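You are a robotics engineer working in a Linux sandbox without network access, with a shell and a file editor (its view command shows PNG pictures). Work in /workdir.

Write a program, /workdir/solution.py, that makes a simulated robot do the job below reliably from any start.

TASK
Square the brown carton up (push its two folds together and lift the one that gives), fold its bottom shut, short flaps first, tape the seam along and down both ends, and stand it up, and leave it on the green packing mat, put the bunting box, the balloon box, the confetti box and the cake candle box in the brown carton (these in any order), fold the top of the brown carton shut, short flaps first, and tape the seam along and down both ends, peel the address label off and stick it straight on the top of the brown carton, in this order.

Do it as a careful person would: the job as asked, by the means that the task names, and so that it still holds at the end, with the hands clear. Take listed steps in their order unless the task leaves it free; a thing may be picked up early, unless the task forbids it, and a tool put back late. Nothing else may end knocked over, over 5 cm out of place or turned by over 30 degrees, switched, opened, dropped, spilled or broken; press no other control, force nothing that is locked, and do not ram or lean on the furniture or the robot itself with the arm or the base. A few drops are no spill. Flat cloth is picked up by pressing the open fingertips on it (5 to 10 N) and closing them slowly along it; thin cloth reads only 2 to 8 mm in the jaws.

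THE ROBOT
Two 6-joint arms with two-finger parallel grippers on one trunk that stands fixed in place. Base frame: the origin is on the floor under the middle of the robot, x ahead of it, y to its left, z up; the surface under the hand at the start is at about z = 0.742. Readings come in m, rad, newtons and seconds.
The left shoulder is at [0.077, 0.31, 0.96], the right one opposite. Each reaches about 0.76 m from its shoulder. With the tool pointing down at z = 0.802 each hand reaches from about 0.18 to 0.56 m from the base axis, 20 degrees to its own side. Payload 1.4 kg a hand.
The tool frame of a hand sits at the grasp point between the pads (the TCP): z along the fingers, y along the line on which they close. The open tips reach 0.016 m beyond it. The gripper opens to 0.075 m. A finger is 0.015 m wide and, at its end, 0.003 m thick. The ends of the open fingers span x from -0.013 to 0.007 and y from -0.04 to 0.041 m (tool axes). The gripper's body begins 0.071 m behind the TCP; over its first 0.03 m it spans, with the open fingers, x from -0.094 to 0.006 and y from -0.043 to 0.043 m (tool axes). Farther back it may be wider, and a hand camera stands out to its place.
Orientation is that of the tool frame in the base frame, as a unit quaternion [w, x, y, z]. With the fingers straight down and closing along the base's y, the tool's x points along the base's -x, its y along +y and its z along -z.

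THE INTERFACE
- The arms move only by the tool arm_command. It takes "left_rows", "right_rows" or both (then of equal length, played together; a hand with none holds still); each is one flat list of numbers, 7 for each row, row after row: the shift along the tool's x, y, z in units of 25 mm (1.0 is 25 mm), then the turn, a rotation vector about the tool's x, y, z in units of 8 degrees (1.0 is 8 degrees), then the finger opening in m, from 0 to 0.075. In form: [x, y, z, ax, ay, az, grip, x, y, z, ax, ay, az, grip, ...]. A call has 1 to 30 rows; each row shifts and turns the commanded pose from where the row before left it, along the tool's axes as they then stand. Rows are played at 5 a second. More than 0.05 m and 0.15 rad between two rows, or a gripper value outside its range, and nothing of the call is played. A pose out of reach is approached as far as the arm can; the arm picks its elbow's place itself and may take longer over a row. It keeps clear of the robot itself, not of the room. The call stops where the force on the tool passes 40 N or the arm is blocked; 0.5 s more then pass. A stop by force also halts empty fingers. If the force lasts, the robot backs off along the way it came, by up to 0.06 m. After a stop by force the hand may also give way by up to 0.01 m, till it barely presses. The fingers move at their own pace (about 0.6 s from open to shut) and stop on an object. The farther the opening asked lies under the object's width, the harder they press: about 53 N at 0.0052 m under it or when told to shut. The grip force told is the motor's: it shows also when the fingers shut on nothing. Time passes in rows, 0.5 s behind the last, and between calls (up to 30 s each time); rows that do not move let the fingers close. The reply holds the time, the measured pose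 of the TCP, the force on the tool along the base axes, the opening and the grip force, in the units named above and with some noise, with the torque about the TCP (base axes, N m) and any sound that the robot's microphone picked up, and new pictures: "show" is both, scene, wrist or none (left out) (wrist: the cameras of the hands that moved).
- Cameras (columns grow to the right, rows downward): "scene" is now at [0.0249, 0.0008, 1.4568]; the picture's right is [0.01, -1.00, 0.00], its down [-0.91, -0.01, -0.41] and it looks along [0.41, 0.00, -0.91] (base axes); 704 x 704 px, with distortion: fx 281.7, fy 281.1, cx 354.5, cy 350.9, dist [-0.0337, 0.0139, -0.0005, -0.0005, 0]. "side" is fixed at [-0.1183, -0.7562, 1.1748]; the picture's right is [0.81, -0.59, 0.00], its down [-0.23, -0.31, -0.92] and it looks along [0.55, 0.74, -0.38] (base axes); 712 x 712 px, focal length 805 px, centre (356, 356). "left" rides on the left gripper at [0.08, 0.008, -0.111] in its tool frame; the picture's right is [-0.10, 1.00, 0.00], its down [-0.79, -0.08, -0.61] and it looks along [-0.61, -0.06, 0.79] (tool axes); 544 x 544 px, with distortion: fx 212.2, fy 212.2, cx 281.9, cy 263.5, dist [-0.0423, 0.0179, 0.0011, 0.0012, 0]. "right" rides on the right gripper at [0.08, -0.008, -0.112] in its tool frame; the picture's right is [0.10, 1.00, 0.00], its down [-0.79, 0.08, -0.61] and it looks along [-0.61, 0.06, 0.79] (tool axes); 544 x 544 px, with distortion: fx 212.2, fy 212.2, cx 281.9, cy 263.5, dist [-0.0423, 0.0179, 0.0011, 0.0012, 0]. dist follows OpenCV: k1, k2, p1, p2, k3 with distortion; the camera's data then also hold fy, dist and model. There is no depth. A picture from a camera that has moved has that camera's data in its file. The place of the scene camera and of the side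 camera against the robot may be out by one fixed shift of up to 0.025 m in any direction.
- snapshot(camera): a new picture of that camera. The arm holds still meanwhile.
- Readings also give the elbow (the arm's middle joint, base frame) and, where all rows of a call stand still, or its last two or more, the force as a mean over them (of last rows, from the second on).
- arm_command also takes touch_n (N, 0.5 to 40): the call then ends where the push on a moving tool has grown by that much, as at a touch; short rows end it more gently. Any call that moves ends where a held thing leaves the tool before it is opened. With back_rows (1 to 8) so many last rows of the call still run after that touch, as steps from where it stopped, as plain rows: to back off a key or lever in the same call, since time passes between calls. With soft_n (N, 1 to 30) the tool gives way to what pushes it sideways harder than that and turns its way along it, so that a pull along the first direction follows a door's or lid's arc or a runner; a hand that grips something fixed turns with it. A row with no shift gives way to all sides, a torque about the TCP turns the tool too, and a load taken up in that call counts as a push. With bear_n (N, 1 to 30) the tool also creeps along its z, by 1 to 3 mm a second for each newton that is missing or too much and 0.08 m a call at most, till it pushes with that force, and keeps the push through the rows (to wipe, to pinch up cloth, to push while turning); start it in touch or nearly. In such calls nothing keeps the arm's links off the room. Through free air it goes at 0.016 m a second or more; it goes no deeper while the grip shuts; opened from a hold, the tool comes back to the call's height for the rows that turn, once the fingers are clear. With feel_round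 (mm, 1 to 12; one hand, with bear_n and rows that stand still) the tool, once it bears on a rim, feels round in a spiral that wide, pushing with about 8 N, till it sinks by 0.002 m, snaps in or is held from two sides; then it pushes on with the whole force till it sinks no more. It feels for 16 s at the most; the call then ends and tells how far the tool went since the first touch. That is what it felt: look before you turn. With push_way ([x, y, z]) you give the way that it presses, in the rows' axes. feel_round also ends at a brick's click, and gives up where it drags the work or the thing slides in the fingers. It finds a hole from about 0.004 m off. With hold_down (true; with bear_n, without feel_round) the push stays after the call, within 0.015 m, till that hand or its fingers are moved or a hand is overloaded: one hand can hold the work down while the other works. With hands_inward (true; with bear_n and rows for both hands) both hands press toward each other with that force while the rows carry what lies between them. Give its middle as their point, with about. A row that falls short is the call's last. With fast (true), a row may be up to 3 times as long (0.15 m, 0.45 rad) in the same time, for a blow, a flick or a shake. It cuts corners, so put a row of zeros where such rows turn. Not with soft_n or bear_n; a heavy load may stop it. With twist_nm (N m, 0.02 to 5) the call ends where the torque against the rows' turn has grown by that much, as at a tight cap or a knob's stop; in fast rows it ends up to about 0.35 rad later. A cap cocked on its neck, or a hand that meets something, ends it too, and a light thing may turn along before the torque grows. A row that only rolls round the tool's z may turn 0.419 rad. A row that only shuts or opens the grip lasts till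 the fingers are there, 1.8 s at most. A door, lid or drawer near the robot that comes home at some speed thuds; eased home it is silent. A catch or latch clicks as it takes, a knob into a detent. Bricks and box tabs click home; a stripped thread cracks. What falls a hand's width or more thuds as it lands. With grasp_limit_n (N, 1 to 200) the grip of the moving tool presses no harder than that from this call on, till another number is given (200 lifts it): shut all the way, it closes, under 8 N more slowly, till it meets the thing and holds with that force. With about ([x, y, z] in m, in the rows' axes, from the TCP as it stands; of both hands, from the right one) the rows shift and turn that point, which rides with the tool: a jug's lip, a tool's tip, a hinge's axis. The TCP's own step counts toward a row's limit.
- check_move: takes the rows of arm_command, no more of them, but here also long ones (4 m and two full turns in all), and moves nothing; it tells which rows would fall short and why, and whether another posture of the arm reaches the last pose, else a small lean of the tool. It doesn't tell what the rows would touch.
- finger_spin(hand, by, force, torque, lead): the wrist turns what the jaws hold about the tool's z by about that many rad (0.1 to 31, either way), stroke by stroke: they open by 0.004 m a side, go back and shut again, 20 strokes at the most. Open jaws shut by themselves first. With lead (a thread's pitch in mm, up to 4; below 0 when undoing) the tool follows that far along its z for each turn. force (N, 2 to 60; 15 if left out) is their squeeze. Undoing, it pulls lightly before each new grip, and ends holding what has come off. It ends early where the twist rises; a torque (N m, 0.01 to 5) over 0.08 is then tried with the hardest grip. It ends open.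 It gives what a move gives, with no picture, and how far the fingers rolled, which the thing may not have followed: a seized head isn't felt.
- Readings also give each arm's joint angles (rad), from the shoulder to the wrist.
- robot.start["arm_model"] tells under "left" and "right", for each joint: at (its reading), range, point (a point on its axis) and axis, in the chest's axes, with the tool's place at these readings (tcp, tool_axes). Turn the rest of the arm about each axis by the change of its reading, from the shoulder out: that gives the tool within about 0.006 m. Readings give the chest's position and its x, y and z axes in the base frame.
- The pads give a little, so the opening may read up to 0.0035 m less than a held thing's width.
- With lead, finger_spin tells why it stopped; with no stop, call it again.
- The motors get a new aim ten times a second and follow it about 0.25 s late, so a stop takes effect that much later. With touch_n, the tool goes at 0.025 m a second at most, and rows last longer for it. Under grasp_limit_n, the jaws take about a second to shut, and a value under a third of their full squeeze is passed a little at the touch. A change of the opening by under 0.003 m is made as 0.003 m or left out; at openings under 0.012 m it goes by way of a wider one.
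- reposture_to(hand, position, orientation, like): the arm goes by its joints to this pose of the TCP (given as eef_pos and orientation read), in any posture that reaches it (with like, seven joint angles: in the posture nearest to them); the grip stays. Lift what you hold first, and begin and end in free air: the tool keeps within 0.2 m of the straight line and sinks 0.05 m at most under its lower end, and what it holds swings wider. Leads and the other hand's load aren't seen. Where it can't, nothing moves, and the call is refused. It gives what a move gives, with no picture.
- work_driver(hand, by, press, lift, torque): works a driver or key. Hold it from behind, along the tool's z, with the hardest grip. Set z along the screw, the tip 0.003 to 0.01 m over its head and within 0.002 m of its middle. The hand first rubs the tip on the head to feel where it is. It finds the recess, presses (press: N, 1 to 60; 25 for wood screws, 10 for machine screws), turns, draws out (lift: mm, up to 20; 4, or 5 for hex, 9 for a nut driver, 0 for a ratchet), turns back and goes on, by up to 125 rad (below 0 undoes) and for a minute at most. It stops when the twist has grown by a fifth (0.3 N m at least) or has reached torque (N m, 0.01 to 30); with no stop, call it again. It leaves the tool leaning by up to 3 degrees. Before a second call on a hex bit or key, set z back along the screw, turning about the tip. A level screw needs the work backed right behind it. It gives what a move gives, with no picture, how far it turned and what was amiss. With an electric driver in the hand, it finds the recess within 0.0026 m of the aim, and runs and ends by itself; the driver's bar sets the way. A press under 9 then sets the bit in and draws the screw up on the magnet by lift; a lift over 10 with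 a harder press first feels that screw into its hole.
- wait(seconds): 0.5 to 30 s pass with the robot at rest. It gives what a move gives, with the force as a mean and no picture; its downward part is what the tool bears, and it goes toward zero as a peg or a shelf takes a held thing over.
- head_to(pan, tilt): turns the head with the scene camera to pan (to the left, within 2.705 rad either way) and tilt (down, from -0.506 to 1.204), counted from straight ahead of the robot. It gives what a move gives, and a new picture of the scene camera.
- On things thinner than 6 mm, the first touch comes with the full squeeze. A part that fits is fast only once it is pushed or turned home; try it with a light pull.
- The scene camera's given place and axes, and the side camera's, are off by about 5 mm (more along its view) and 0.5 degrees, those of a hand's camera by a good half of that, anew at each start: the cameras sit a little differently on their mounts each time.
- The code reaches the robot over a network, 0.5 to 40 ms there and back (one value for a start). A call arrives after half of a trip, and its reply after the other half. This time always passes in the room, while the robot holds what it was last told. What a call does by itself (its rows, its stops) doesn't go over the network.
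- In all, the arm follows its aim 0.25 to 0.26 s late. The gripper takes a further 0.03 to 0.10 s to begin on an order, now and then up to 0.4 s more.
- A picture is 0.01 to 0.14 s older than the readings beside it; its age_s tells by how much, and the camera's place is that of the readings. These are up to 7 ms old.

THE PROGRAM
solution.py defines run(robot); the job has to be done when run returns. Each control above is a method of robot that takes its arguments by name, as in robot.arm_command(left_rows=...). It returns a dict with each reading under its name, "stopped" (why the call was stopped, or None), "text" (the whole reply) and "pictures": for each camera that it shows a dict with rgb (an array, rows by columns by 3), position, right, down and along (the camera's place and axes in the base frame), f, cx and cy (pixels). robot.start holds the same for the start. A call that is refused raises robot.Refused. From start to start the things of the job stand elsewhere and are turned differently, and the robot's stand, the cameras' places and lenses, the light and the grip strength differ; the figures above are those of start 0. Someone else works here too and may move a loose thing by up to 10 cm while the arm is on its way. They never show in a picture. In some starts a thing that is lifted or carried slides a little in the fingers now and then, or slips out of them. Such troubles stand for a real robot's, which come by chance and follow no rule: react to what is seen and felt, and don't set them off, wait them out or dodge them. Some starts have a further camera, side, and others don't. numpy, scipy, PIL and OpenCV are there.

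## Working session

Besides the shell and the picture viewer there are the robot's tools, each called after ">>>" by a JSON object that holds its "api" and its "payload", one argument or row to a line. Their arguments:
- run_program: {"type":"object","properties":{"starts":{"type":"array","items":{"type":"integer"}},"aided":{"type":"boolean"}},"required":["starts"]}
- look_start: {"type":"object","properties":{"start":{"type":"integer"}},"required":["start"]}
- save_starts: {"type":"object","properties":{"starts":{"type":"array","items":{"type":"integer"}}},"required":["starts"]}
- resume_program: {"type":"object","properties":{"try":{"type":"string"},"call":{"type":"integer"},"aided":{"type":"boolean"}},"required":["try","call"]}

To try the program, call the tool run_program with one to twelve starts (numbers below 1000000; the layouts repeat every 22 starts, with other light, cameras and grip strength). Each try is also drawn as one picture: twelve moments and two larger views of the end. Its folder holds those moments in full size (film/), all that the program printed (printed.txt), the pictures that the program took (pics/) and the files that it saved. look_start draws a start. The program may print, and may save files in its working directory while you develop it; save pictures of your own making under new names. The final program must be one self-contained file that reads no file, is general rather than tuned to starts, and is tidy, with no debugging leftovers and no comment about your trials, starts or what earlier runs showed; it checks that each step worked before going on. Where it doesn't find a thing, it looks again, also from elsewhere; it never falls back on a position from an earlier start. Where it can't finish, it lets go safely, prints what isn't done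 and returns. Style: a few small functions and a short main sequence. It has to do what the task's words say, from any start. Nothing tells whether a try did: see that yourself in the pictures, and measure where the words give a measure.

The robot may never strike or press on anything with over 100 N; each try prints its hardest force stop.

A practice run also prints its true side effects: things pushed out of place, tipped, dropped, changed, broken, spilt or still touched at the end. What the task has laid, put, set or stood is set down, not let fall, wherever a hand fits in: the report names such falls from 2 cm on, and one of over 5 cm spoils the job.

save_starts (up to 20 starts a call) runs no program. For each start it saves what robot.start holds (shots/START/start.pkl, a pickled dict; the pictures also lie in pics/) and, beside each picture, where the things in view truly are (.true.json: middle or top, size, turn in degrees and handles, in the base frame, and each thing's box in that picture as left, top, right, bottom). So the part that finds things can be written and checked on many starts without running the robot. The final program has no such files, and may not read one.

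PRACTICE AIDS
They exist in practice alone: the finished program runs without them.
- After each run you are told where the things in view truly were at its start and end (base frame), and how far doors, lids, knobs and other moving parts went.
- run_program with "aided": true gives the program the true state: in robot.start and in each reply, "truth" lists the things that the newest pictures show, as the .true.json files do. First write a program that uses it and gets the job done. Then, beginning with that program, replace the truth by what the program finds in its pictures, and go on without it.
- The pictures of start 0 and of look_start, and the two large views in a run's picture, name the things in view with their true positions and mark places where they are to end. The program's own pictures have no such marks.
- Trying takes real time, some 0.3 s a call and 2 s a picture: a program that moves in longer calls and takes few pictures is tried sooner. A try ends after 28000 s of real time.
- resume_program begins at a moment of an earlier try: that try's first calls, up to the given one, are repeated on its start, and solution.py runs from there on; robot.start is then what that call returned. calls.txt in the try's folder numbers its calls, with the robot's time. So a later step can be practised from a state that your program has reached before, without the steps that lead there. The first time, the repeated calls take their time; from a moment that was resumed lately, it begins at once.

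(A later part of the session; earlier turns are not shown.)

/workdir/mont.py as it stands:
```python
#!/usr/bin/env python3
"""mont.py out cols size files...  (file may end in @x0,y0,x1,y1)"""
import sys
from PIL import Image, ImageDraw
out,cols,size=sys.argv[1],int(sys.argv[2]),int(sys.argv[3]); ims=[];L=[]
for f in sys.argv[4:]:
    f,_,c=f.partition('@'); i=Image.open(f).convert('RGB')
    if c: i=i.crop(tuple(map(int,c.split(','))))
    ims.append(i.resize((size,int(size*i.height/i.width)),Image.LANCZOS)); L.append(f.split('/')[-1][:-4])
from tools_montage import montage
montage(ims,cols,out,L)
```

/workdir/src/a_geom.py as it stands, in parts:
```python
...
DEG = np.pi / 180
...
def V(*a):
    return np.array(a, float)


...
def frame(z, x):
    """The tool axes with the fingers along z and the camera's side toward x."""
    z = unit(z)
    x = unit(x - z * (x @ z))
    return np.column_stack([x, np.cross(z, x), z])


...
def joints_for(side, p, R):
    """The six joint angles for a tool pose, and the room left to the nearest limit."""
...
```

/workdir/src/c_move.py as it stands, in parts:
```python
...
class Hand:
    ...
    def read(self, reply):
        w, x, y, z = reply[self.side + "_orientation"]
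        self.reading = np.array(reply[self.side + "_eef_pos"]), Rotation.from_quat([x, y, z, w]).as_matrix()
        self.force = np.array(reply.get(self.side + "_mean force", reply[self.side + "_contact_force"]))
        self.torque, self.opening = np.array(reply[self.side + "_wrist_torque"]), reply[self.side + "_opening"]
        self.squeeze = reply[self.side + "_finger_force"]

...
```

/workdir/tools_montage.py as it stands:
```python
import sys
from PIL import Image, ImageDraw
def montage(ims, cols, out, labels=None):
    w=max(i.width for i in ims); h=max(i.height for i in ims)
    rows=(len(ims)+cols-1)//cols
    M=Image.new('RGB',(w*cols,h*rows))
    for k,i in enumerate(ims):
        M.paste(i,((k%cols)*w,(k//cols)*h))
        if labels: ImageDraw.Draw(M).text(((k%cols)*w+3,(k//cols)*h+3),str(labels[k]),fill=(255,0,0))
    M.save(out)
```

>>> {"api": "run_program", "payload": {
  "starts": [0,1,2,3,4,5,6,7,8,9,10],
  "aided": true
}}

```text
start 0: the program ran to its end; ended at 4 s after 3 calls; force stops 0; side effects: none; picture: runs/025_start0/film.png
truly, at the start (base frame, m): brown carton middle [0.422, -0.05, 0.744], turned -65.0 degrees; green packing mat top [0.435, -0.05, 0.742], turned -90.0 degrees; bunting box middle [0.388, 0.4, 0.755], turned 133.0 degrees; brown carton inside top [0.382, -0.069, 0.82], turned -65.0 degrees; balloon box middle [0.3, -0.303, 0.759], turned 137.0 degrees; confetti box middle [0.323, -0.421, 0.757], turned 43.0 degrees; cake candle box middle [0.39, 0.204, 0.751], turned -85.0 degrees; address label middle [0.647, 0.21, 0.816], turned -52.0 degrees; brown carton back bottom flap middle [0.405, -0.223, 0.753], turned to 0.0 degrees (shut 90.0, open 0.0); brown carton right bottom flap middle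 [0.421, -0.249, 0.746], turned to -0.0 degrees (shut 90.0, open 0.0); brown carton front bottom flap middle [0.342, -0.087, 0.744], turned to 0.0 degrees (shut 90.0, open 0.0); brown carton left bottom flap middle [0.333, -0.059, 0.75], turned to 0.0 degrees (shut 90.0, open 0.0); brown carton back wall middle [0.486, -0.186, 0.753], turned to 178.0 degrees (shut 90.0, open 0.0); brown carton right wall middle [0.498, -0.213, 0.746], turned to 2.0 degrees (shut 90.0, open 0.0); brown carton left wall middle [0.41, -0.023, 0.75], turned to 2.0 degrees (shut 90.0, open 0.0); brown carton back top flap middle [0.566, -0.148, 0.753], turned to 0.0 degrees (shut 90.0, open 0.0)
truly, at the end (base frame, m): brown carton middle [0.422, -0.05, 0.744], turned -65.0 degrees; green packing mat top [0.435, -0.05, 0.742], turned -90.0 degrees; bunting box middle [0.388, 0.4, 0.755], turned 133.0 degrees; brown carton inside top [0.382, -0.069, 0.82], turned -65.0 degrees; balloon box middle [0.3, -0.303, 0.759], turned 137.0 degrees; confetti box middle [0.323, -0.421, 0.757], turned 43.0 degrees; cake candle box middle [0.39, 0.204, 0.751], turned -85.0 degrees; address label middle [0.647, 0.21, 0.816], turned -52.0 degrees
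truly, parts that move: brown carton back bottom flap turns from 90 (shut) to 0 (open) degrees: 0 at the start, 0 to 0 on the way, 0 at the end; brown carton right bottom flap turns from 90 (shut) to 0 (open) degrees: -0 at the start, -0 to -0 on the way, -0 at the end; brown carton front bottom flap turns from 90 (shut) to 0 (open) degrees: 0 at the start, 0 to 0 on the way, 0 at the end; brown carton left bottom flap turns from 90 (shut) to 0 (open) degrees: 0 at the start, 0 to 0 on the way, 0 at the end; brown carton back wall turns from 90 (shut) to 0 (open) degrees: 178 at the start, 178 to 178 on the way, 178 at the end; brown carton right wall turns from 90 (shut) to 0 (open) degrees: 2 at the start, 2 to 2 on the way, 2 at the end; brown carton left wall turns from 90 (shut) to 0 (open) degrees: 2 at the start, 2 to 2 on the way, 2 at the end; brown carton back top flap turns from 90 (shut) to 0 (open) degrees: 0 at the start, 0 to 0 on the way, 0 at the end

start 1: the program ran to its end; ended at 4 s after 3 calls; force stops 0; side effects: none; picture: runs/025_start1/film.png
truly, at the start (base frame, m): brown carton middle [0.467, 0.039, 0.744], turned -58.0 degrees; green packing mat top [0.485, 0.0, 0.742], turned -90.0 degrees; bunting box middle [0.349, 0.441, 0.755], turned -11.0 degrees; brown carton inside top [0.429, 0.015, 0.82], turned -58.0 degrees; balloon box middle [0.385, -0.303, 0.758], turned 75.0 degrees; confetti box middle [0.4, -0.411, 0.757], turned 112.0 degrees; cake candle box middle [0.435, 0.296, 0.751], turned -22.0 degrees; address label middle [0.622, 0.313, 0.816], turned -90.0 degrees; brown carton front bottom flap middle [0.392, -0.008, 0.744], turned to 0.0 degrees (shut 90.0, open 0.0); brown carton back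 bottom flap middle [0.471, -0.136, 0.753], turned to 0.0 degrees (shut 90.0, open 0.0); brown carton left bottom flap middle [0.379, 0.019, 0.75], turned to 0.0 degrees (shut 90.0, open 0.0); brown carton left wall middle [0.451, 0.064, 0.75], turned to 2.0 degrees (shut 90.0, open 0.0); brown carton left top flap middle [0.523, 0.109, 0.75], turned to 0.0 degrees (shut 90.0, open 0.0); brown carton back wall middle [0.546, -0.089, 0.753], turned to 178.0 degrees (shut 90.0, open 0.0); brown carton front top flap middle [0.542, 0.086, 0.744], turned to 0.0 degrees (shut 90.0, open 0.0); brown carton back top flap middle [0.622, -0.042, 0.753], turned to 0.0 degrees (shut 90.0, open 0.0)
truly, at the end (base frame, m): brown carton middle [0.467, 0.039, 0.744], turned -58.0 degrees; green packing mat top [0.485, 0.0, 0.742], turned -90.0 degrees; bunting box middle [0.349, 0.441, 0.755], turned -11.0 degrees; brown carton inside top [0.429, 0.015, 0.82], turned -58.0 degrees; balloon box middle [0.385, -0.303, 0.758], turned 75.0 degrees; confetti box middle [0.4, -0.411, 0.757], turned 112.0 degrees; cake candle box middle [0.435, 0.296, 0.751], turned -22.0 degrees; address label middle [0.622, 0.313, 0.816], turned -90.0 degrees
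truly, parts that move: brown carton front bottom flap turns from 90 (shut) to 0 (open) degrees: 0 at the start, 0 to 0 on the way, 0 at the end; brown carton back bottom flap turns from 90 (shut) to 0 (open) degrees: 0 at the start, 0 to 0 on the way, 0 at the end; brown carton left bottom flap turns from 90 (shut) to 0 (open) degrees: 0 at the start, 0 to 0 on the way, 0 at the end; brown carton left wall turns from 90 (shut) to 0 (open) degrees: 2 at the start, 2 to 2 on the way, 2 at the end; brown carton left top flap turns from 90 (shut) to 0 (open) degrees: 0 at the start, 0 to 0 on the way, 0 at the end; brown carton back wall turns from 90 (shut) to 0 (open) degrees: 178 at the start, 178 to 178 on the way, 178 at the end; brown carton front top flap turns from 90 (shut) to 0 (open) degrees: 0 at the start, 0 to 0 on the way, 0 at the end; brown carton back top flap turns from 90 (shut) to 0 (open) degrees: 0 at the start, 0 to 0 on the way, 0 at the end

start 2: the program ran to its end; ended at 4 s after 3 calls; force stops 0; side effects: none; picture: runs/025_start2/film.png
truly, at the start (base frame, m): brown carton middle [0.521, 0.045, 0.744], turned -110.0 degrees; green packing mat top [0.485, 0.0, 0.742], turned -90.0 degrees; bunting box middle [0.385, 0.276, 0.755], turned -79.0 degrees; brown carton inside top [0.48, 0.061, 0.82], turned -110.0 degrees; balloon box middle [0.341, -0.3, 0.758], turned 180.0 degrees; confetti box middle [0.34, -0.44, 0.757], turned 169.0 degrees; cake candle box middle [0.539, 0.306, 0.751], turned 71.0 degrees; address label middle [0.678, 0.318, 0.816], turned -56.0 degrees; brown carton left bottom flap middle [0.452, 0.103, 0.75], turned to 0.0 degrees (shut 90.0, open 0.0); brown carton front bottom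 flap middle [0.438, 0.076, 0.744], turned to 0.0 degrees (shut 90.0, open 0.0); brown carton back bottom flap middle [0.386, -0.064, 0.753], turned to 0.0 degrees (shut 90.0, open 0.0); brown carton right bottom flap middle [0.379, -0.094, 0.746], turned to -0.0 degrees (shut 90.0, open 0.0); brown carton left wall middle [0.532, 0.073, 0.75], turned to 2.0 degrees (shut 90.0, open 0.0); brown carton back wall middle [0.469, -0.095, 0.753], turned to 178.0 degrees (shut 90.0, open 0.0); brown carton left top flap middle [0.612, 0.044, 0.75], turned to 0.0 degrees (shut 90.0, open 0.0); brown carton front top flap middle [0.605, 0.014, 0.744], turned to 0.0 degrees (shut 90.0, open 0.0)
truly, at the end (base frame, m): brown carton middle [0.521, 0.045, 0.744], turned -110.0 degrees; green packing mat top [0.485, 0.0, 0.742], turned -90.0 degrees; bunting box middle [0.385, 0.276, 0.755], turned -79.0 degrees; brown carton inside top [0.48, 0.061, 0.82], turned -110.0 degrees; balloon box middle [0.341, -0.3, 0.758], turned 180.0 degrees; confetti box middle [0.34, -0.44, 0.757], turned 169.0 degrees; cake candle box middle [0.539, 0.306, 0.751], turned 71.0 degrees; address label middle [0.678, 0.318, 0.816], turned -56.0 degrees
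truly, parts that move: brown carton left bottom flap turns from 90 (shut) to 0 (open) degrees: 0 at the start, 0 to 0 on the way, 0 at the end; brown carton front bottom flap turns from 90 (shut) to 0 (open) degrees: 0 at the start, 0 to 0 on the way, 0 at the end; brown carton back bottom flap turns from 90 (shut) to 0 (open) degrees: 0 at the start, 0 to 0 on the way, 0 at the end; brown carton right bottom flap turns from 90 (shut) to 0 (open) degrees: -0 at the start, -0 to -0 on the way, -0 at the end; brown carton left wall turns from 90 (shut) to 0 (open) degrees: 2 at the start, 2 to 2 on the way, 2 at the end; brown carton back wall turns from 90 (shut) to 0 (open) degrees: 178 at the start, 178 to 178 on the way, 178 at the end; brown carton left top flap turns from 90 (shut) to 0 (open) degrees: 0 at the start, 0 to 0 on the way, 0 at the end; brown carton front top flap turns from 90 (shut) to 0 (open) degrees: 0 at the start, 0 to 0 on the way, 0 at the end

start 3: the program ran to its end; ended at 3 s after 3 calls; force stops 0; side effects: none; picture: runs/025_start3/film.png
truly, at the start (base frame, m): brown carton middle [0.448, 0.086, 0.744], turned -63.0 degrees; green packing mat top [0.435, 0.1, 0.742], turned -90.0 degrees; bunting box middle [0.426, 0.36, 0.756], turned -153.0 degrees; brown carton inside top [0.408, 0.066, 0.82], turned -63.0 degrees; balloon box middle [0.351, -0.224, 0.758], turned 168.0 degrees; confetti box middle [0.337, -0.373, 0.757], turned -120.0 degrees; cake candle box middle [0.457, 0.517, 0.751], turned -14.0 degrees; address label middle [0.562, 0.404, 0.816], turned -77.0 degrees; brown carton left bottom flap middle [0.358, 0.075, 0.75], turned to 0.0 degrees (shut 90.0, open 0.0); brown carton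 left wall middle [0.434, 0.113, 0.75], turned to 2.0 degrees (shut 90.0, open 0.0); brown carton front bottom flap middle [0.368, 0.046, 0.744], turned to 0.0 degrees (shut 90.0, open 0.0); brown carton left top flap middle [0.51, 0.151, 0.75], turned to 0.0 degrees (shut 90.0, open 0.0); brown carton front top flap middle [0.527, 0.125, 0.744], turned to 0.0 degrees (shut 90.0, open 0.0); label feeder middle [0.588, 0.41, 0.777], turned -77.0 degrees; brown carton right bottom flap middle [0.452, -0.113, 0.746], turned to -0.0 degrees (shut 90.0, open 0.0); brown carton back bottom flap middle [0.435, -0.088, 0.753], turned to 0.0 degrees (shut 90.0, open 0.0)
truly, at the end (base frame, m): brown carton middle [0.448, 0.086, 0.744], turned -63.0 degrees; green packing mat top [0.435, 0.1, 0.742], turned -90.0 degrees; bunting box middle [0.426, 0.36, 0.756], turned -153.0 degrees; brown carton inside top [0.408, 0.066, 0.82], turned -63.0 degrees; balloon box middle [0.351, -0.224, 0.758], turned 168.0 degrees; confetti box middle [0.337, -0.373, 0.757], turned -120.0 degrees; cake candle box middle [0.457, 0.517, 0.751], turned -14.0 degrees; address label middle [0.562, 0.404, 0.816], turned -77.0 degrees
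truly, parts that move: brown carton left bottom flap turns from 90 (shut) to 0 (open) degrees: 0 at the start, 0 to 0 on the way, 0 at the end; brown carton left wall turns from 90 (shut) to 0 (open) degrees: 2 at the start, 2 to 2 on the way, 2 at the end; brown carton front bottom flap turns from 90 (shut) to 0 (open) degrees: 0 at the start, 0 to 0 on the way, 0 at the end; brown carton left top flap turns from 90 (shut) to 0 (open) degrees: 0 at the start, 0 to 0 on the way, 0 at the end; brown carton front top flap turns from 90 (shut) to 0 (open) degrees: 0 at the start, 0 to 0 on the way, 0 at the end; brown carton right bottom flap turns from 90 (shut) to 0 (open) degrees: -0 at the start, -0 to -0 on the way, -0 at the end; brown carton back bottom flap turns from 90 (shut) to 0 (open) degrees: 0 at the start, 0 to 0 on the way, 0 at the end

start 4: the program ran to its end; ended at 5 s after 3 calls; force stops 0; side effects: none; picture: runs/025_start4/film.png
truly, at the start (base frame, m): brown carton middle [0.532, 0.177, 0.744], turned -97.0 degrees; green packing mat top [0.585, 0.1, 0.742], turned -90.0 degrees; bunting box middle [0.55, 0.484, 0.755], turned 19.0 degrees; brown carton inside top [0.487, 0.183, 0.82], turned -97.0 degrees; balloon box middle [0.475, -0.213, 0.758], turned -8.0 degrees; confetti box middle [0.5, -0.325, 0.757], turned 167.0 degrees; cake candle box middle [0.6, 0.356, 0.751], turned -72.0 degrees; address label middle [0.778, 0.402, 0.816], turned -127.0 degrees; brown carton left bottom flap middle [0.451, 0.218, 0.75], turned to 0.0 degrees (shut 90.0, open 0.0); brown carton right bottom flap middle [0.425, 0.009, 0.746], turned to -0.0 degrees (shut 90.0, open 0.0); brown carton back bottom flap middle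 [0.425, 0.04, 0.753], turned to 0.0 degrees (shut 90.0, open 0.0); brown carton front bottom flap middle [0.444, 0.188, 0.744], turned to 0.0 degrees (shut 90.0, open 0.0); brown carton back wall middle [0.513, 0.029, 0.753], turned to 178.0 degrees (shut 90.0, open 0.0); brown carton left wall middle [0.535, 0.207, 0.75], turned to 2.0 degrees (shut 90.0, open 0.0); brown carton back top flap middle [0.601, 0.018, 0.753], turned to 0.0 degrees (shut 90.0, open 0.0); brown carton left top flap middle [0.62, 0.197, 0.75], turned to 0.0 degrees (shut 90.0, open 0.0)
truly, at the end (base frame, m): brown carton middle [0.532, 0.177, 0.744], turned -97.0 degrees; green packing mat top [0.585, 0.1, 0.742], turned -90.0 degrees; bunting box middle [0.55, 0.484, 0.755], turned 19.0 degrees; brown carton inside top [0.487, 0.183, 0.82], turned -97.0 degrees; balloon box middle [0.475, -0.213, 0.758], turned -8.0 degrees; confetti box middle [0.5, -0.325, 0.757], turned 167.0 degrees; cake candle box middle [0.6, 0.356, 0.751], turned -72.0 degrees; address label middle [0.778, 0.402, 0.816], turned -127.0 degrees
truly, parts that move: brown carton left bottom flap turns from 90 (shut) to 0 (open) degrees: 0 at the start, 0 to 0 on the way, 0 at the end; brown carton right bottom flap turns from 90 (shut) to 0 (open) degrees: -0 at the start, -0 to -0 on the way, -0 at the end; brown carton back bottom flap turns from 90 (shut) to 0 (open) degrees: 0 at the start, 0 to 0 on the way, 0 at the end; brown carton front bottom flap turns from 90 (shut) to 0 (open) degrees: 0 at the start, 0 to 0 on the way, 0 at the end; brown carton back wall turns from 90 (shut) to 0 (open) degrees: 178 at the start, 178 to 178 on the way, 178 at the end; brown carton left wall turns from 90 (shut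) to 0 (open) degrees: 2 at the start, 2 to 2 on the way, 2 at the end; brown carton back top flap turns from 90 (shut) to 0 (open) degrees: 0 at the start, 0 to 0 on the way, 0 at the end; brown carton left top flap turns from 90 (shut) to 0 (open) degrees: 0 at the start, 0 to 0 on the way, 0 at the end

start 5: the program ran to its end; ended at 5 s after 3 calls; force stops 0; side effects: none; picture: runs/025_start5/film.png
truly, at the start (base frame, m): brown carton middle [0.453, 0.031, 0.744], turned -68.0 degrees; green packing mat top [0.435, 0.0, 0.742], turned -90.0 degrees; bunting box middle [0.342, 0.328, 0.755], turned 148.0 degrees; brown carton inside top [0.411, 0.015, 0.82], turned -68.0 degrees; balloon box middle [0.311, -0.254, 0.759], turned -169.0 degrees; confetti box middle [0.35, -0.379, 0.757], turned -53.0 degrees; cake candle box middle [0.639, 0.142, 0.751], turned -88.0 degrees; address label middle [0.649, 0.306, 0.816], turned -86.0 degrees; brown carton front bottom flap middle [0.37, -0.002, 0.744], turned to 0.0 degrees (shut 90.0, open 0.0); brown carton left bottom flap middle [0.363, 0.028, 0.75], turned to 0.0 degrees (shut 90.0, open 0.0); brown carton left wall middle [0.442, 0.059, 0.75], turned to 2.0 degrees (shut 90.0, open 0.0); brown carton back bottom flap middle [0.426, -0.141, 0.753], turned to 0.0 degrees (shut 90.0, open 0.0); brown carton left top flap middle [0.521, 0.09, 0.75], turned to 0.0 degrees (shut 90.0, open 0.0); brown carton front top flap middle [0.535, 0.064, 0.744], turned to 0.0 degrees (shut 90.0, open 0.0); brown carton back wall middle [0.508, -0.108, 0.753], turned to 178.0 degrees (shut 90.0, open 0.0); brown carton back top flap middle [0.591, -0.075, 0.753], turned to 0.0 degrees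 (shut 90.0, open 0.0)
truly, at the end (base frame, m): brown carton middle [0.453, 0.031, 0.744], turned -68.0 degrees; green packing mat top [0.435, 0.0, 0.742], turned -90.0 degrees; bunting box middle [0.342, 0.328, 0.755], turned 148.0 degrees; brown carton inside top [0.411, 0.015, 0.82], turned -68.0 degrees; balloon box middle [0.311, -0.254, 0.759], turned -169.0 degrees; confetti box middle [0.35, -0.379, 0.757], turned -53.0 degrees; cake candle box middle [0.639, 0.142, 0.751], turned -88.0 degrees; address label middle [0.649, 0.306, 0.816], turned -86.0 degrees
truly, parts that move: brown carton front bottom flap turns from 90 (shut) to 0 (open) degrees: 0 at the start, 0 to 0 on the way, 0 at the end; brown carton left bottom flap turns from 90 (shut) to 0 (open) degrees: 0 at the start, 0 to 0 on the way, 0 at the end; brown carton left wall turns from 90 (shut) to 0 (open) degrees: 2 at the start, 2 to 2 on the way, 2 at the end; brown carton back bottom flap turns from 90 (shut) to 0 (open) degrees: 0 at the start, 0 to 0 on the way, 0 at the end; brown carton left top flap turns from 90 (shut) to 0 (open) degrees: 0 at the start, 0 to 0 on the way, 0 at the end; brown carton front top flap turns from 90 (shut) to 0 (open) degrees: 0 at the start, 0 to 0 on the way, 0 at the end; brown carton back wall turns from 90 (shut) to 0 (open) degrees: 178 at the start, 178 to 178 on the way, 178 at the end; brown carton back top flap turns from 90 (shut) to 0 (open) degrees: 0 at the start, 0 to 0 on the way, 0 at the end

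start 6: the program ran to its end; ended at 4 s after 3 calls; force stops 0; side effects: none; picture: runs/025_start6/film.png
truly, at the start (base frame, m): brown carton middle [0.409, -0.059, 0.744], turned -82.0 degrees; green packing mat top [0.485, -0.05, 0.742], turned -90.0 degrees; bunting box middle [0.441, 0.351, 0.755], turned -131.0 degrees; brown carton inside top [0.365, -0.065, 0.82], turned -82.0 degrees; balloon box middle [0.422, -0.376, 0.758], turned -89.0 degrees; confetti box middle [0.402, -0.509, 0.757], turned 64.0 degrees; cake candle box middle [0.455, 0.225, 0.751], turned 33.0 degrees; address label middle [0.56, 0.289, 0.816], turned -100.0 degrees; brown carton back bottom flap middle [0.341, -0.219, 0.753], turned to 0.0 degrees (shut 90.0, open 0.0); brown carton back wall middle [0.429, -0.207, 0.753], turned to 178.0 degrees (shut 90.0, open 0.0); brown carton front bottom flap middle [0.321, -0.07, 0.744], turned to 0.0 degrees (shut 90.0, open 0.0); brown carton left bottom flap middle [0.321, -0.04, 0.75], turned to 0.0 degrees (shut 90.0, open 0.0); brown carton back top flap middle [0.517, -0.196, 0.753], turned to 0.0 degrees (shut 90.0, open 0.0); brown carton left wall middle [0.405, -0.029, 0.75], turned to 2.0 degrees (shut 90.0, open 0.0); brown carton front top flap middle [0.497, -0.047, 0.744], turned to 0.0 degrees (shut 90.0, open 0.0); brown carton left top flap middle [0.489, -0.018, 0.75], turned to 0.0 degrees (shut 90.0, open 0.0)
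truly, at the end (base frame, m): brown carton middle [0.409, -0.059, 0.744], turned -82.0 degrees; green packing mat top [0.485, -0.05, 0.742], turned -90.0 degrees; bunting box middle [0.441, 0.351, 0.755], turned -131.0 degrees; brown carton inside top [0.365, -0.065, 0.82], turned -82.0 degrees; balloon box middle [0.422, -0.376, 0.758], turned -89.0 degrees; confetti box middle [0.402, -0.509, 0.757], turned 64.0 degrees; cake candle box middle [0.455, 0.225, 0.751], turned 33.0 degrees; address label middle [0.56, 0.289, 0.816], turned -100.0 degrees
truly, parts that move: brown carton back bottom flap turns from 90 (shut) to 0 (open) degrees: 0 at the start, 0 to 0 on the way, 0 at the end; brown carton back wall turns from 90 (shut) to 0 (open) degrees: 178 at the start, 178 to 178 on the way, 178 at the end; brown carton front bottom flap turns from 90 (shut) to 0 (open) degrees: 0 at the start, 0 to 0 on the way, 0 at the end; brown carton left bottom flap turns from 90 (shut) to 0 (open) degrees: 0 at the start, 0 to 0 on the way, 0 at the end; brown carton back top flap turns from 90 (shut) to 0 (open) degrees: 0 at the start, 0 to 0 on the way, 0 at the end; brown carton left wall turns from 90 (shut) to 0 (open) degrees: 2 at the start, 2 to 2 on the way, 2 at the end; brown carton front top flap turns from 90 (shut) to 0 (open) degrees: 0 at the start, 0 to 0 on the way, 0 at the end; brown carton left top flap turns from 90 (shut) to 0 (open) degrees: 0 at the start, 0 to 0 on the way, 0 at the end

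start 7: the program ran to its end; ended at 5 s after 3 calls; force stops 0; side effects: none; picture: runs/025_start7/film.png
truly, at the start (base frame, m): brown carton middle [0.454, 0.11, 0.744], turned -88.0 degrees; green packing mat top [0.435, 0.05, 0.742], turned -90.0 degrees; bunting box middle [0.458, 0.515, 0.755], turned 44.0 degrees; brown carton inside top [0.41, 0.109, 0.82], turned -88.0 degrees; balloon box middle [0.323, -0.36, 0.758], turned -169.0 degrees; confetti box middle [0.325, -0.263, 0.757], turned -109.0 degrees; cake candle box middle [0.379, 0.318, 0.751], turned 25.0 degrees; address label middle [0.562, 0.345, 0.816], turned -98.0 degrees; brown carton back bottom flap middle [0.37, -0.042, 0.753], turned to 0.0 degrees (shut 90.0, open 0.0); brown carton left bottom flap middle [0.369, 0.138, 0.75], turned to 0.0 degrees (shut 90.0, open 0.0); brown carton right bottom flap middle [0.374, -0.072, 0.746], turned to -0.0 degrees (shut 90.0, open 0.0); brown carton front bottom flap middle [0.366, 0.107, 0.744], turned to 0.0 degrees (shut 90.0, open 0.0); brown carton left wall middle [0.454, 0.14, 0.75], turned to 2.0 degrees (shut 90.0, open 0.0); brown carton back wall middle [0.459, -0.04, 0.753], turned to 178.0 degrees (shut 90.0, open 0.0); brown carton left top flap middle [0.539, 0.142, 0.75], turned to 0.0 degrees (shut 90.0, open 0.0); label feeder middle [0.588, 0.341, 0.777], turned -98.0 degrees
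truly, at the end (base frame, m): brown carton middle [0.454, 0.11, 0.744], turned -88.0 degrees; green packing mat top [0.435, 0.05, 0.742], turned -90.0 degrees; bunting box middle [0.458, 0.515, 0.755], turned 44.0 degrees; brown carton inside top [0.41, 0.109, 0.82], turned -88.0 degrees; balloon box middle [0.323, -0.36, 0.758], turned -169.0 degrees; confetti box middle [0.325, -0.263, 0.757], turned -109.0 degrees; cake candle box middle [0.379, 0.318, 0.751], turned 25.0 degrees; address label middle [0.562, 0.345, 0.816], turned -98.0 degrees
truly, parts that move: brown carton back bottom flap turns from 90 (shut) to 0 (open) degrees: 0 at the start, 0 to 0 on the way, 0 at the end; brown carton left bottom flap turns from 90 (shut) to 0 (open) degrees: 0 at the start, 0 to 0 on the way, 0 at the end; brown carton right bottom flap turns from 90 (shut) to 0 (open) degrees: -0 at the start, -0 to -0 on the way, -0 at the end; brown carton front bottom flap turns from 90 (shut) to 0 (open) degrees: 0 at the start, 0 to 0 on the way, 0 at the end; brown carton left wall turns from 90 (shut) to 0 (open) degrees: 2 at the start, 2 to 2 on the way, 2 at the end; brown carton back wall turns from 90 (shut) to 0 (open) degrees: 178 at the start, 178 to 178 on the way, 178 at the end; brown carton left top flap turns from 90 (shut) to 0 (open) degrees: 0 at the start, 0 to 0 on the way, 0 at the end

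start 8: the program ran to its end; ended at 3 s after 3 calls; force stops 0; side effects: none; picture: runs/025_start8/film.png
truly, at the start (base frame, m): brown carton middle [0.535, 0.115, 0.744], turned -100.0 degrees; green packing mat top [0.535, 0.05, 0.742], turned -90.0 degrees; bunting box middle [0.459, 0.423, 0.755], turned -176.0 degrees; brown carton inside top [0.491, 0.122, 0.82], turned -100.0 degrees; balloon box middle [0.443, -0.241, 0.758], turned 26.0 degrees; confetti box middle [0.45, -0.38, 0.757], turned -59.0 degrees; cake candle box middle [0.439, 0.291, 0.752], turned -171.0 degrees; address label middle [0.675, 0.383, 0.816], turned -88.0 degrees; brown carton left bottom flap middle [0.456, 0.159, 0.75], turned to 0.0 degrees (shut 90.0, open 0.0); brown carton front bottom flap middle [0.447, 0.13, 0.744], turned to 0.0 degrees (shut 90.0, open 0.0); brown carton left wall middle [0.54, 0.144, 0.75], turned to 2.0 degrees (shut 90.0, open 0.0); brown carton back bottom flap middle [0.422, -0.018, 0.753], turned to 0.0 degrees (shut 90.0, open 0.0); brown carton left top flap middle [0.623, 0.13, 0.75], turned to 0.0 degrees (shut 90.0, open 0.0); brown carton front top flap middle [0.622, 0.1, 0.744], turned to 0.0 degrees (shut 90.0, open 0.0); brown carton right bottom flap middle [0.42, -0.048, 0.746], turned to -0.0 degrees (shut 90.0, open 0.0); brown carton back wall middle [0.509, -0.033, 0.753], turned to 178.0 degrees (shut 90.0, open 0.0)
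truly, at the end (base frame, m): brown carton middle [0.535, 0.115, 0.744], turned -100.0 degrees; green packing mat top [0.535, 0.05, 0.742], turned -90.0 degrees; bunting box middle [0.459, 0.423, 0.755], turned -176.0 degrees; brown carton inside top [0.491, 0.122, 0.82], turned -100.0 degrees; balloon box middle [0.443, -0.241, 0.758], turned 26.0 degrees; confetti box middle [0.45, -0.38, 0.757], turned -59.0 degrees; cake candle box middle [0.439, 0.291, 0.752], turned -171.0 degrees; address label middle [0.675, 0.383, 0.816], turned -88.0 degrees
truly, parts that move: brown carton left bottom flap turns from 90 (shut) to 0 (open) degrees: 0 at the start, 0 to 0 on the way, 0 at the end; brown carton front bottom flap turns from 90 (shut) to 0 (open) degrees: 0 at the start, 0 to 0 on the way, 0 at the end; brown carton left wall turns from 90 (shut) to 0 (open) degrees: 2 at the start, 2 to 2 on the way, 2 at the end; brown carton back bottom flap turns from 90 (shut) to 0 (open) degrees: 0 at the start, 0 to 0 on the way, 0 at the end; brown carton left top flap turns from 90 (shut) to 0 (open) degrees: 0 at the start, 0 to 0 on the way, 0 at the end; brown carton front top flap turns from 90 (shut) to 0 (open) degrees: 0 at the start, 0 to 0 on the way, 0 at the end; brown carton right bottom flap turns from 90 (shut) to 0 (open) degrees: -0 at the start, -0 to -0 on the way, -0 at the end; brown carton back wall turns from 90 (shut) to 0 (open) degrees: 178 at the start, 178 to 178 on the way, 178 at the end

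start 9: the program ran to its end; ended at 3 s after 3 calls; force stops 0; side effects: none; picture: runs/025_start9/film.png
truly, at the start (base frame, m): brown carton middle [0.505, -0.025, 0.744], turned -100.0 degrees; green packing mat top [0.535, -0.05, 0.742], turned -90.0 degrees; bunting box middle [0.541, 0.251, 0.755], turned 103.0 degrees; brown carton inside top [0.461, -0.017, 0.82], turned -100.0 degrees; balloon box middle [0.417, -0.338, 0.758], turned 93.0 degrees; confetti box middle [0.39, -0.473, 0.757], turned 26.0 degrees; cake candle box middle [0.4, 0.273, 0.751], turned 84.0 degrees; address label middle [0.675, 0.291, 0.816], turned -63.0 degrees; brown carton right bottom flap middle [0.389, -0.186, 0.746], turned to -0.0 degrees (shut 90.0, open 0.0); brown carton back bottom flap middle [0.39, -0.156, 0.753], turned to 0.0 degrees (shut 90.0, open 0.0); brown carton right wall middle [0.472, -0.202, 0.746], turned to 2.0 degrees (shut 90.0, open 0.0); brown carton back wall middle [0.478, -0.172, 0.753], turned to 178.0 degrees (shut 90.0, open 0.0)
truly, at the end (base frame, m): brown carton middle [0.505, -0.025, 0.744], turned -100.0 degrees; green packing mat top [0.535, -0.05, 0.742], turned -90.0 degrees; bunting box middle [0.541, 0.251, 0.755], turned 103.0 degrees; brown carton inside top [0.461, -0.017, 0.82], turned -100.0 degrees; balloon box middle [0.417, -0.338, 0.758], turned 93.0 degrees; confetti box middle [0.39, -0.473, 0.757], turned 26.0 degrees; cake candle box middle [0.4, 0.273, 0.751], turned 84.0 degrees; address label middle [0.675, 0.291, 0.816], turned -63.0 degrees
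truly, parts that move: brown carton right bottom flap turns from 90 (shut) to 0 (open) degrees: -0 at the start, -0 to -0 on the way, -0 at the end; brown carton back bottom flap turns from 90 (shut) to 0 (open) degrees: 0 at the start, 0 to 0 on the way, 0 at the end; brown carton right wall turns from 90 (shut) to 0 (open) degrees: 2 at the start, 2 to 2 on the way, 2 at the end; brown carton back wall turns from 90 (shut) to 0 (open) degrees: 178 at the start, 178 to 178 on the way, 178 at the end

start 10: the program ran to its end; ended at 4 s after 3 calls; force stops 0; side effects: none; picture: runs/025_start10/film.png
truly, at the start (base frame, m): brown carton middle [0.518, 0.038, 0.744], turned -82.0 degrees; green packing mat top [0.535, -0.05, 0.742], turned -90.0 degrees; bunting box middle [0.46, 0.352, 0.755], turned 47.0 degrees; brown carton inside top [0.474, 0.032, 0.82], turned -82.0 degrees; balloon box middle [0.463, -0.307, 0.758], turned 100.0 degrees; confetti box middle [0.439, -0.454, 0.757], turned -80.0 degrees; cake candle box middle [0.507, 0.235, 0.751], turned -103.0 degrees; address label middle [0.737, 0.248, 0.816], turned -54.0 degrees; brown carton back bottom flap middle [0.452, -0.123, 0.753], turned to 0.0 degrees (shut 90.0, open 0.0); brown carton right bottom flap middle [0.46, -0.152, 0.746], turned to -0.0 degrees (shut 90.0, open 0.0); brown carton front bottom flap middle [0.43, 0.025, 0.744], turned to 0.0 degrees (shut 90.0, open 0.0); brown carton left bottom flap middle [0.429, 0.056, 0.75], turned to 0.0 degrees (shut 90.0, open 0.0); brown carton back wall middle [0.54, -0.11, 0.753], turned to 178.0 degrees (shut 90.0, open 0.0); brown carton right wall middle [0.544, -0.14, 0.746], turned to 2.0 degrees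 (shut 90.0, open 0.0); brown carton left wall middle [0.513, 0.068, 0.75], turned to 2.0 degrees (shut 90.0, open 0.0); brown carton back top flap middle [0.628, -0.097, 0.753], turned to 0.0 degrees (shut 90.0, open 0.0)
truly, at the end (base frame, m): brown carton middle [0.518, 0.038, 0.744], turned -82.0 degrees; green packing mat top [0.535, -0.05, 0.742], turned -90.0 degrees; bunting box middle [0.46, 0.352, 0.755], turned 47.0 degrees; brown carton inside top [0.474, 0.032, 0.82], turned -82.0 degrees; balloon box middle [0.463, -0.307, 0.758], turned 100.0 degrees; confetti box middle [0.439, -0.454, 0.757], turned -80.0 degrees; cake candle box middle [0.507, 0.235, 0.751], turned -103.0 degrees; address label middle [0.737, 0.248, 0.816], turned -54.0 degrees
truly, parts that move: brown carton back bottom flap turns from 90 (shut) to 0 (open) degrees: 0 at the start, 0 to 0 on the way, 0 at the end; brown carton right bottom flap turns from 90 (shut) to 0 (open) degrees: -0 at the start, -0 to -0 on the way, -0 at the end; brown carton front bottom flap turns from 90 (shut) to 0 (open) degrees: 0 at the start, 0 to 0 on the way, 0 at the end; brown carton left bottom flap turns from 90 (shut) to 0 (open) degrees: 0 at the start, 0 to 0 on the way, 0 at the end; brown carton back wall turns from 90 (shut) to 0 (open) degrees: 178 at the start, 178 to 178 on the way, 178 at the end; brown carton right wall turns from 90 (shut) to 0 (open) degrees: 2 at the start, 2 to 2 on the way, 2 at the end; brown carton left wall turns from 90 (shut) to 0 (open) degrees: 2 at the start, 2 to 2 on the way, 2 at the end; brown carton back top flap turns from 90 (shut) to 0 (open) degrees: 0 at the start, 0 to 0 on the way, 0 at the end
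```

```bash
cd /workdir && ./mont.py v/m1.png 3 600 $(for i in 0 1 2 3 4 5 6 7 8 9 10; do ls runs/025_start$i/pics/*_scene.png | tail -1 | sed 's/$/@60,130,660,480/'; done)
```

```text
(no output)
```

View /workdir/v/m1.png

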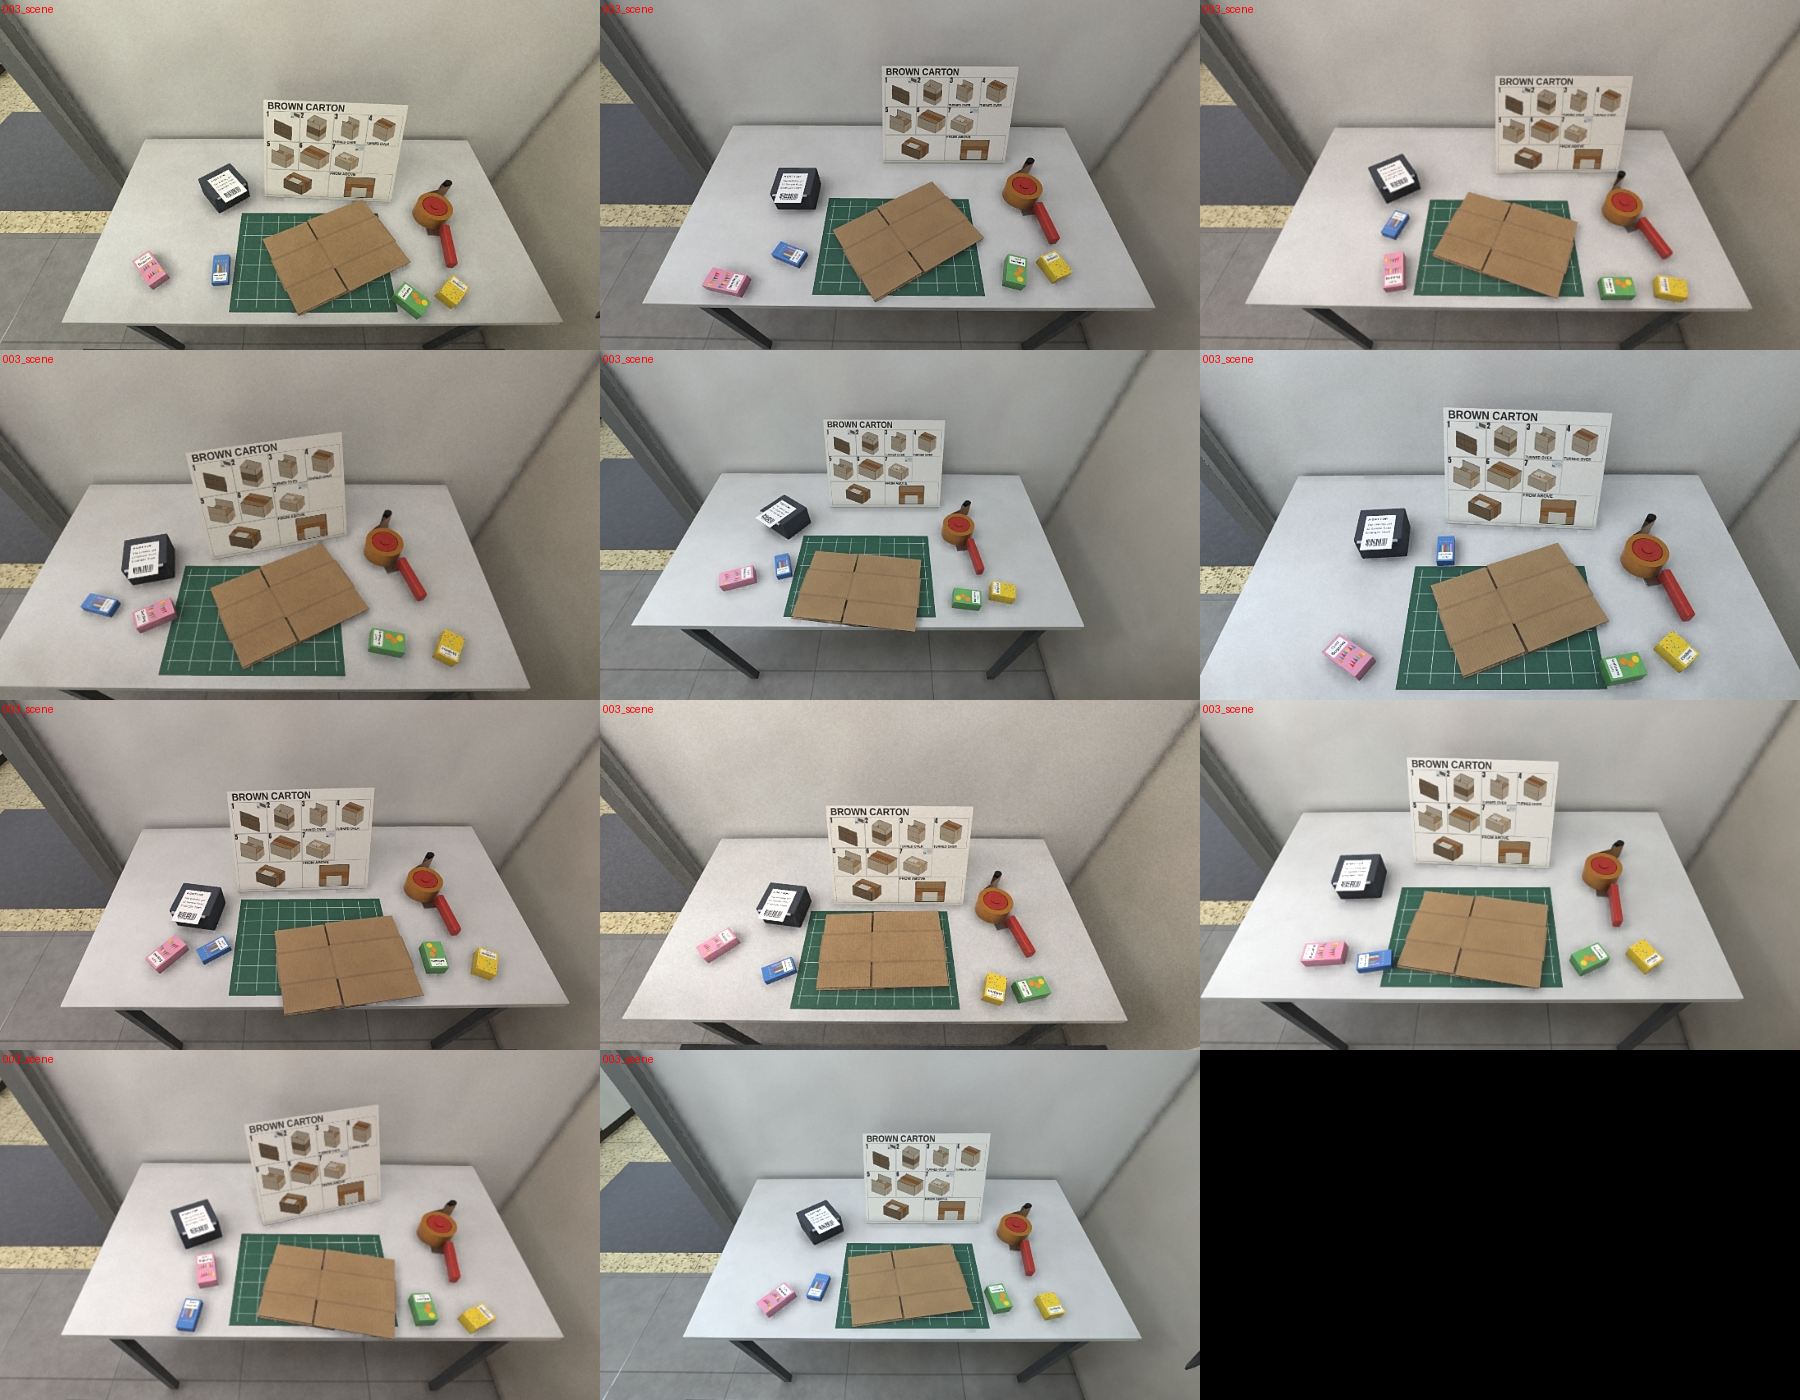

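```bash
cd /workdir && cat > k1.py <<'EOF'
exec(open('src/a_geom.py').read())
import itertools
def lean(yaw,pitch,cam):
    d=V(np.cos(yaw*DEG),np.sin(yaw*DEG),0); z=d*np.cos(pitch*DEG)-Z*np.sin(pitch*DEG); l=np.cross(Z,d)
    return frame(z,np.cross(l,z)*np.cos(cam*DEG)+l*np.sin(cam*DEG))
def hand(roller,s,phi,beta,grip=V(-0.2,0.033,-0.004)):
    f=-s*np.cos(phi*DEG)-Z*np.sin(phi*DEG); l=-s*np.sin(phi*DEG)+Z*np.cos(phi*DEG); G=np.column_stack([f,l,np.cross(f,l)])
    return roller+G@grip,G@lean(0,beta,0)
def path(c,s,top):
    c=V(c[0],c[1],top); e=0.1085+0.012
    return [(c-e*s-0.05*Z,95),(c-e*s+0.012*Z,88),(c-0.04*s+0.012*Z,70),(c+0.04*s+0.012*Z,50),(c+e*s+0.012*Z,35),(c+e*s-0.07*Z,35),(c+(e+0.01)*s-0.07*Z,62)]
if __name__=='__main__':
  for beta in (45,55,70,90):
    print('beta',beta)
    for psi in (90,120,150,165,180,195,210,225,240,270):
        s=V(np.cos(psi*DEG),np.sin(psi*DEG),0); row=[]
        for x in (0.40,0.45,0.50,0.55):
            best=[]
            for y in (-0.15,-0.1,-0.05,0,0.05,0.1,0.15):
                m=[min(joints_for('right',*hand(r,s,ph,beta))[1] for r,ph in path((x,y),s,top)) for top in (0.922,0.85)]
                best.append((np.nan_to_num(min(m),nan=-9),y))
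            b=max(best); row.append('%5.2f(y%5.2f)'%b)
        print('  psi',psi,*row)
EOF
python3 k1.py 2>/dev/null
```

```text
beta 45
  psi 90 -1.00(y-0.10) -1.08(y-0.15) -1.08(y-0.15) -1.08(y-0.15)
  psi 120 -0.93(y-0.10) -0.95(y-0.15) -0.99(y-0.05) -0.98(y-0.15)
  psi 150 -0.93(y-0.05) -0.62(y-0.15) -0.51(y-0.15) -0.59(y-0.05)
  psi 165 -0.62(y-0.05) -0.38(y-0.10) -0.71(y-0.05) -1.08(y-0.05)
  psi 180 -0.45(y-0.10) -0.81(y-0.10) -1.18(y-0.10) -1.54(y-0.10)
  psi 195 -0.80(y-0.15) -1.17(y-0.15) -1.54(y-0.15) -1.91(y-0.15)
  psi 210 -1.05(y-0.15) -1.42(y-0.15) -1.79(y-0.15) -2.16(y-0.15)
  psi 225 -1.21(y-0.15) -1.57(y-0.15) -1.94(y-0.15) -2.31(y-0.15)
  psi 240 -1.31(y-0.15) -1.65(y-0.15) -2.00(y-0.15) -2.36(y-0.15)
  psi 270 -1.30(y-0.15) -1.61(y-0.15) -1.94(y-0.15) -2.27(y-0.15)
beta 55
  psi 90 -0.94(y-0.10) -0.97(y-0.10) -1.00(y-0.10) -1.02(y-0.10)
  psi 120 -0.96(y-0.15) -1.01(y-0.05) -0.94(y-0.15) -0.86(y-0.15)
  psi 150 -0.69(y-0.15) -0.55(y-0.15) -0.46(y-0.15) -0.46(y-0.15)
  psi 165 -0.38(y-0.15) -0.28(y-0.15) -0.50(y 0.00) -0.87(y 0.00)
  psi 180 -0.29(y-0.05) -0.66(y-0.05) -1.04(y-0.05) -1.41(y-0.05)
  psi 195 -0.75(y-0.10) -1.12(y-0.10) -1.50(y-0.10) -1.88(y-0.10)
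  psi 210 -1.03(y-0.15) -1.41(y-0.15) -1.79(y-0.15) -2.17(y-0.15)
  psi 225 -1.22(y-0.15) -1.59(y-0.15) -1.96(y-0.15) -2.34(y-0.15)
  psi 240 -1.33(y-0.15) -1.68(y-0.15) -2.04(y-0.15) -2.41(y-0.15)
  psi 270 -1.32(y-0.15) -1.64(y-0.15) -1.97(y-0.15) -2.31(y-0.15)
beta 70
  psi 90 -0.84(y 0.00) -0.96(y 0.00) -1.04(y 0.00) -1.04(y-0.05)
  psi 120 -0.90(y-0.15) -0.84(y-0.15) -0.86(y-0.15) -0.87(y-0.15)
  psi 150 -0.58(y-0.15) -0.51(y-0.15) -0.46(y-0.15) -0.42(y-0.15)
  psi 165 -0.51(y-0.05) -0.44(y-0.05) -0.31(y-0.10) -0.51(y 0.00)
  psi 180 -0.37(y-0.15) -0.35(y 0.00) -0.74(y 0.00) -1.14(y 0.00)
  psi 195 -0.61(y 0.00) -1.01(y 0.00) -1.41(y 0.00) -1.81(y 0.00)
  psi 210 -1.03(y-0.15) -1.40(y-0.15) -1.79(y-0.15) -2.18(y-0.15)
  psi 225 -1.25(y-0.15) -1.59(y-0.15) -1.97(y-0.15) -2.35(y-0.15)
  psi 240 -1.31(y-0.15) -1.67(y-0.15) -2.05(y-0.15) -2.42(y-0.15)
  psi 270 -1.41(y-0.15) -1.62(y-0.15) -1.96(y-0.15) -2.31(y-0.15)
beta 90
  psi 90 -1.05(y 0.15) -1.05(y 0.15) -1.05(y 0.10) -1.05(y 0.10)
  psi 120 -1.05(y 0.15) -1.05(y 0.15) -1.05(y 0.15) -1.05(y 0.15)
  psi 150 -1.05(y 0.15) -1.05(y 0.15) -1.05(y 0.15) -1.05(y 0.15)
  psi 165 -1.05(y 0.15) -1.05(y 0.15) -1.05(y-0.15) -1.05(y-0.15)
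  psi 180 -1.05(y 0.15) -1.05(y-0.10) -1.05(y-0.10) -1.05(y-0.10)
  psi 195 -1.05(y 0.00) -1.05(y 0.00) -1.05(y 0.00) -1.05(y 0.00)
  psi 210 -1.05(y 0.10) -1.05(y 0.15) -1.37(y 0.15) -2.14(y-0.15)
  psi 225 -1.60(y 0.00) -1.59(y-0.15) -1.89(y-0.15) -2.28(y-0.15)
  psi 240 -1.59(y-0.05) -1.58(y-0.15) -1.95(y-0.15) -2.33(y-0.15)
  psi 270 -1.58(y-0.10) -1.57(y-0.15) -1.81(y-0.15) -2.17(y-0.15)
```

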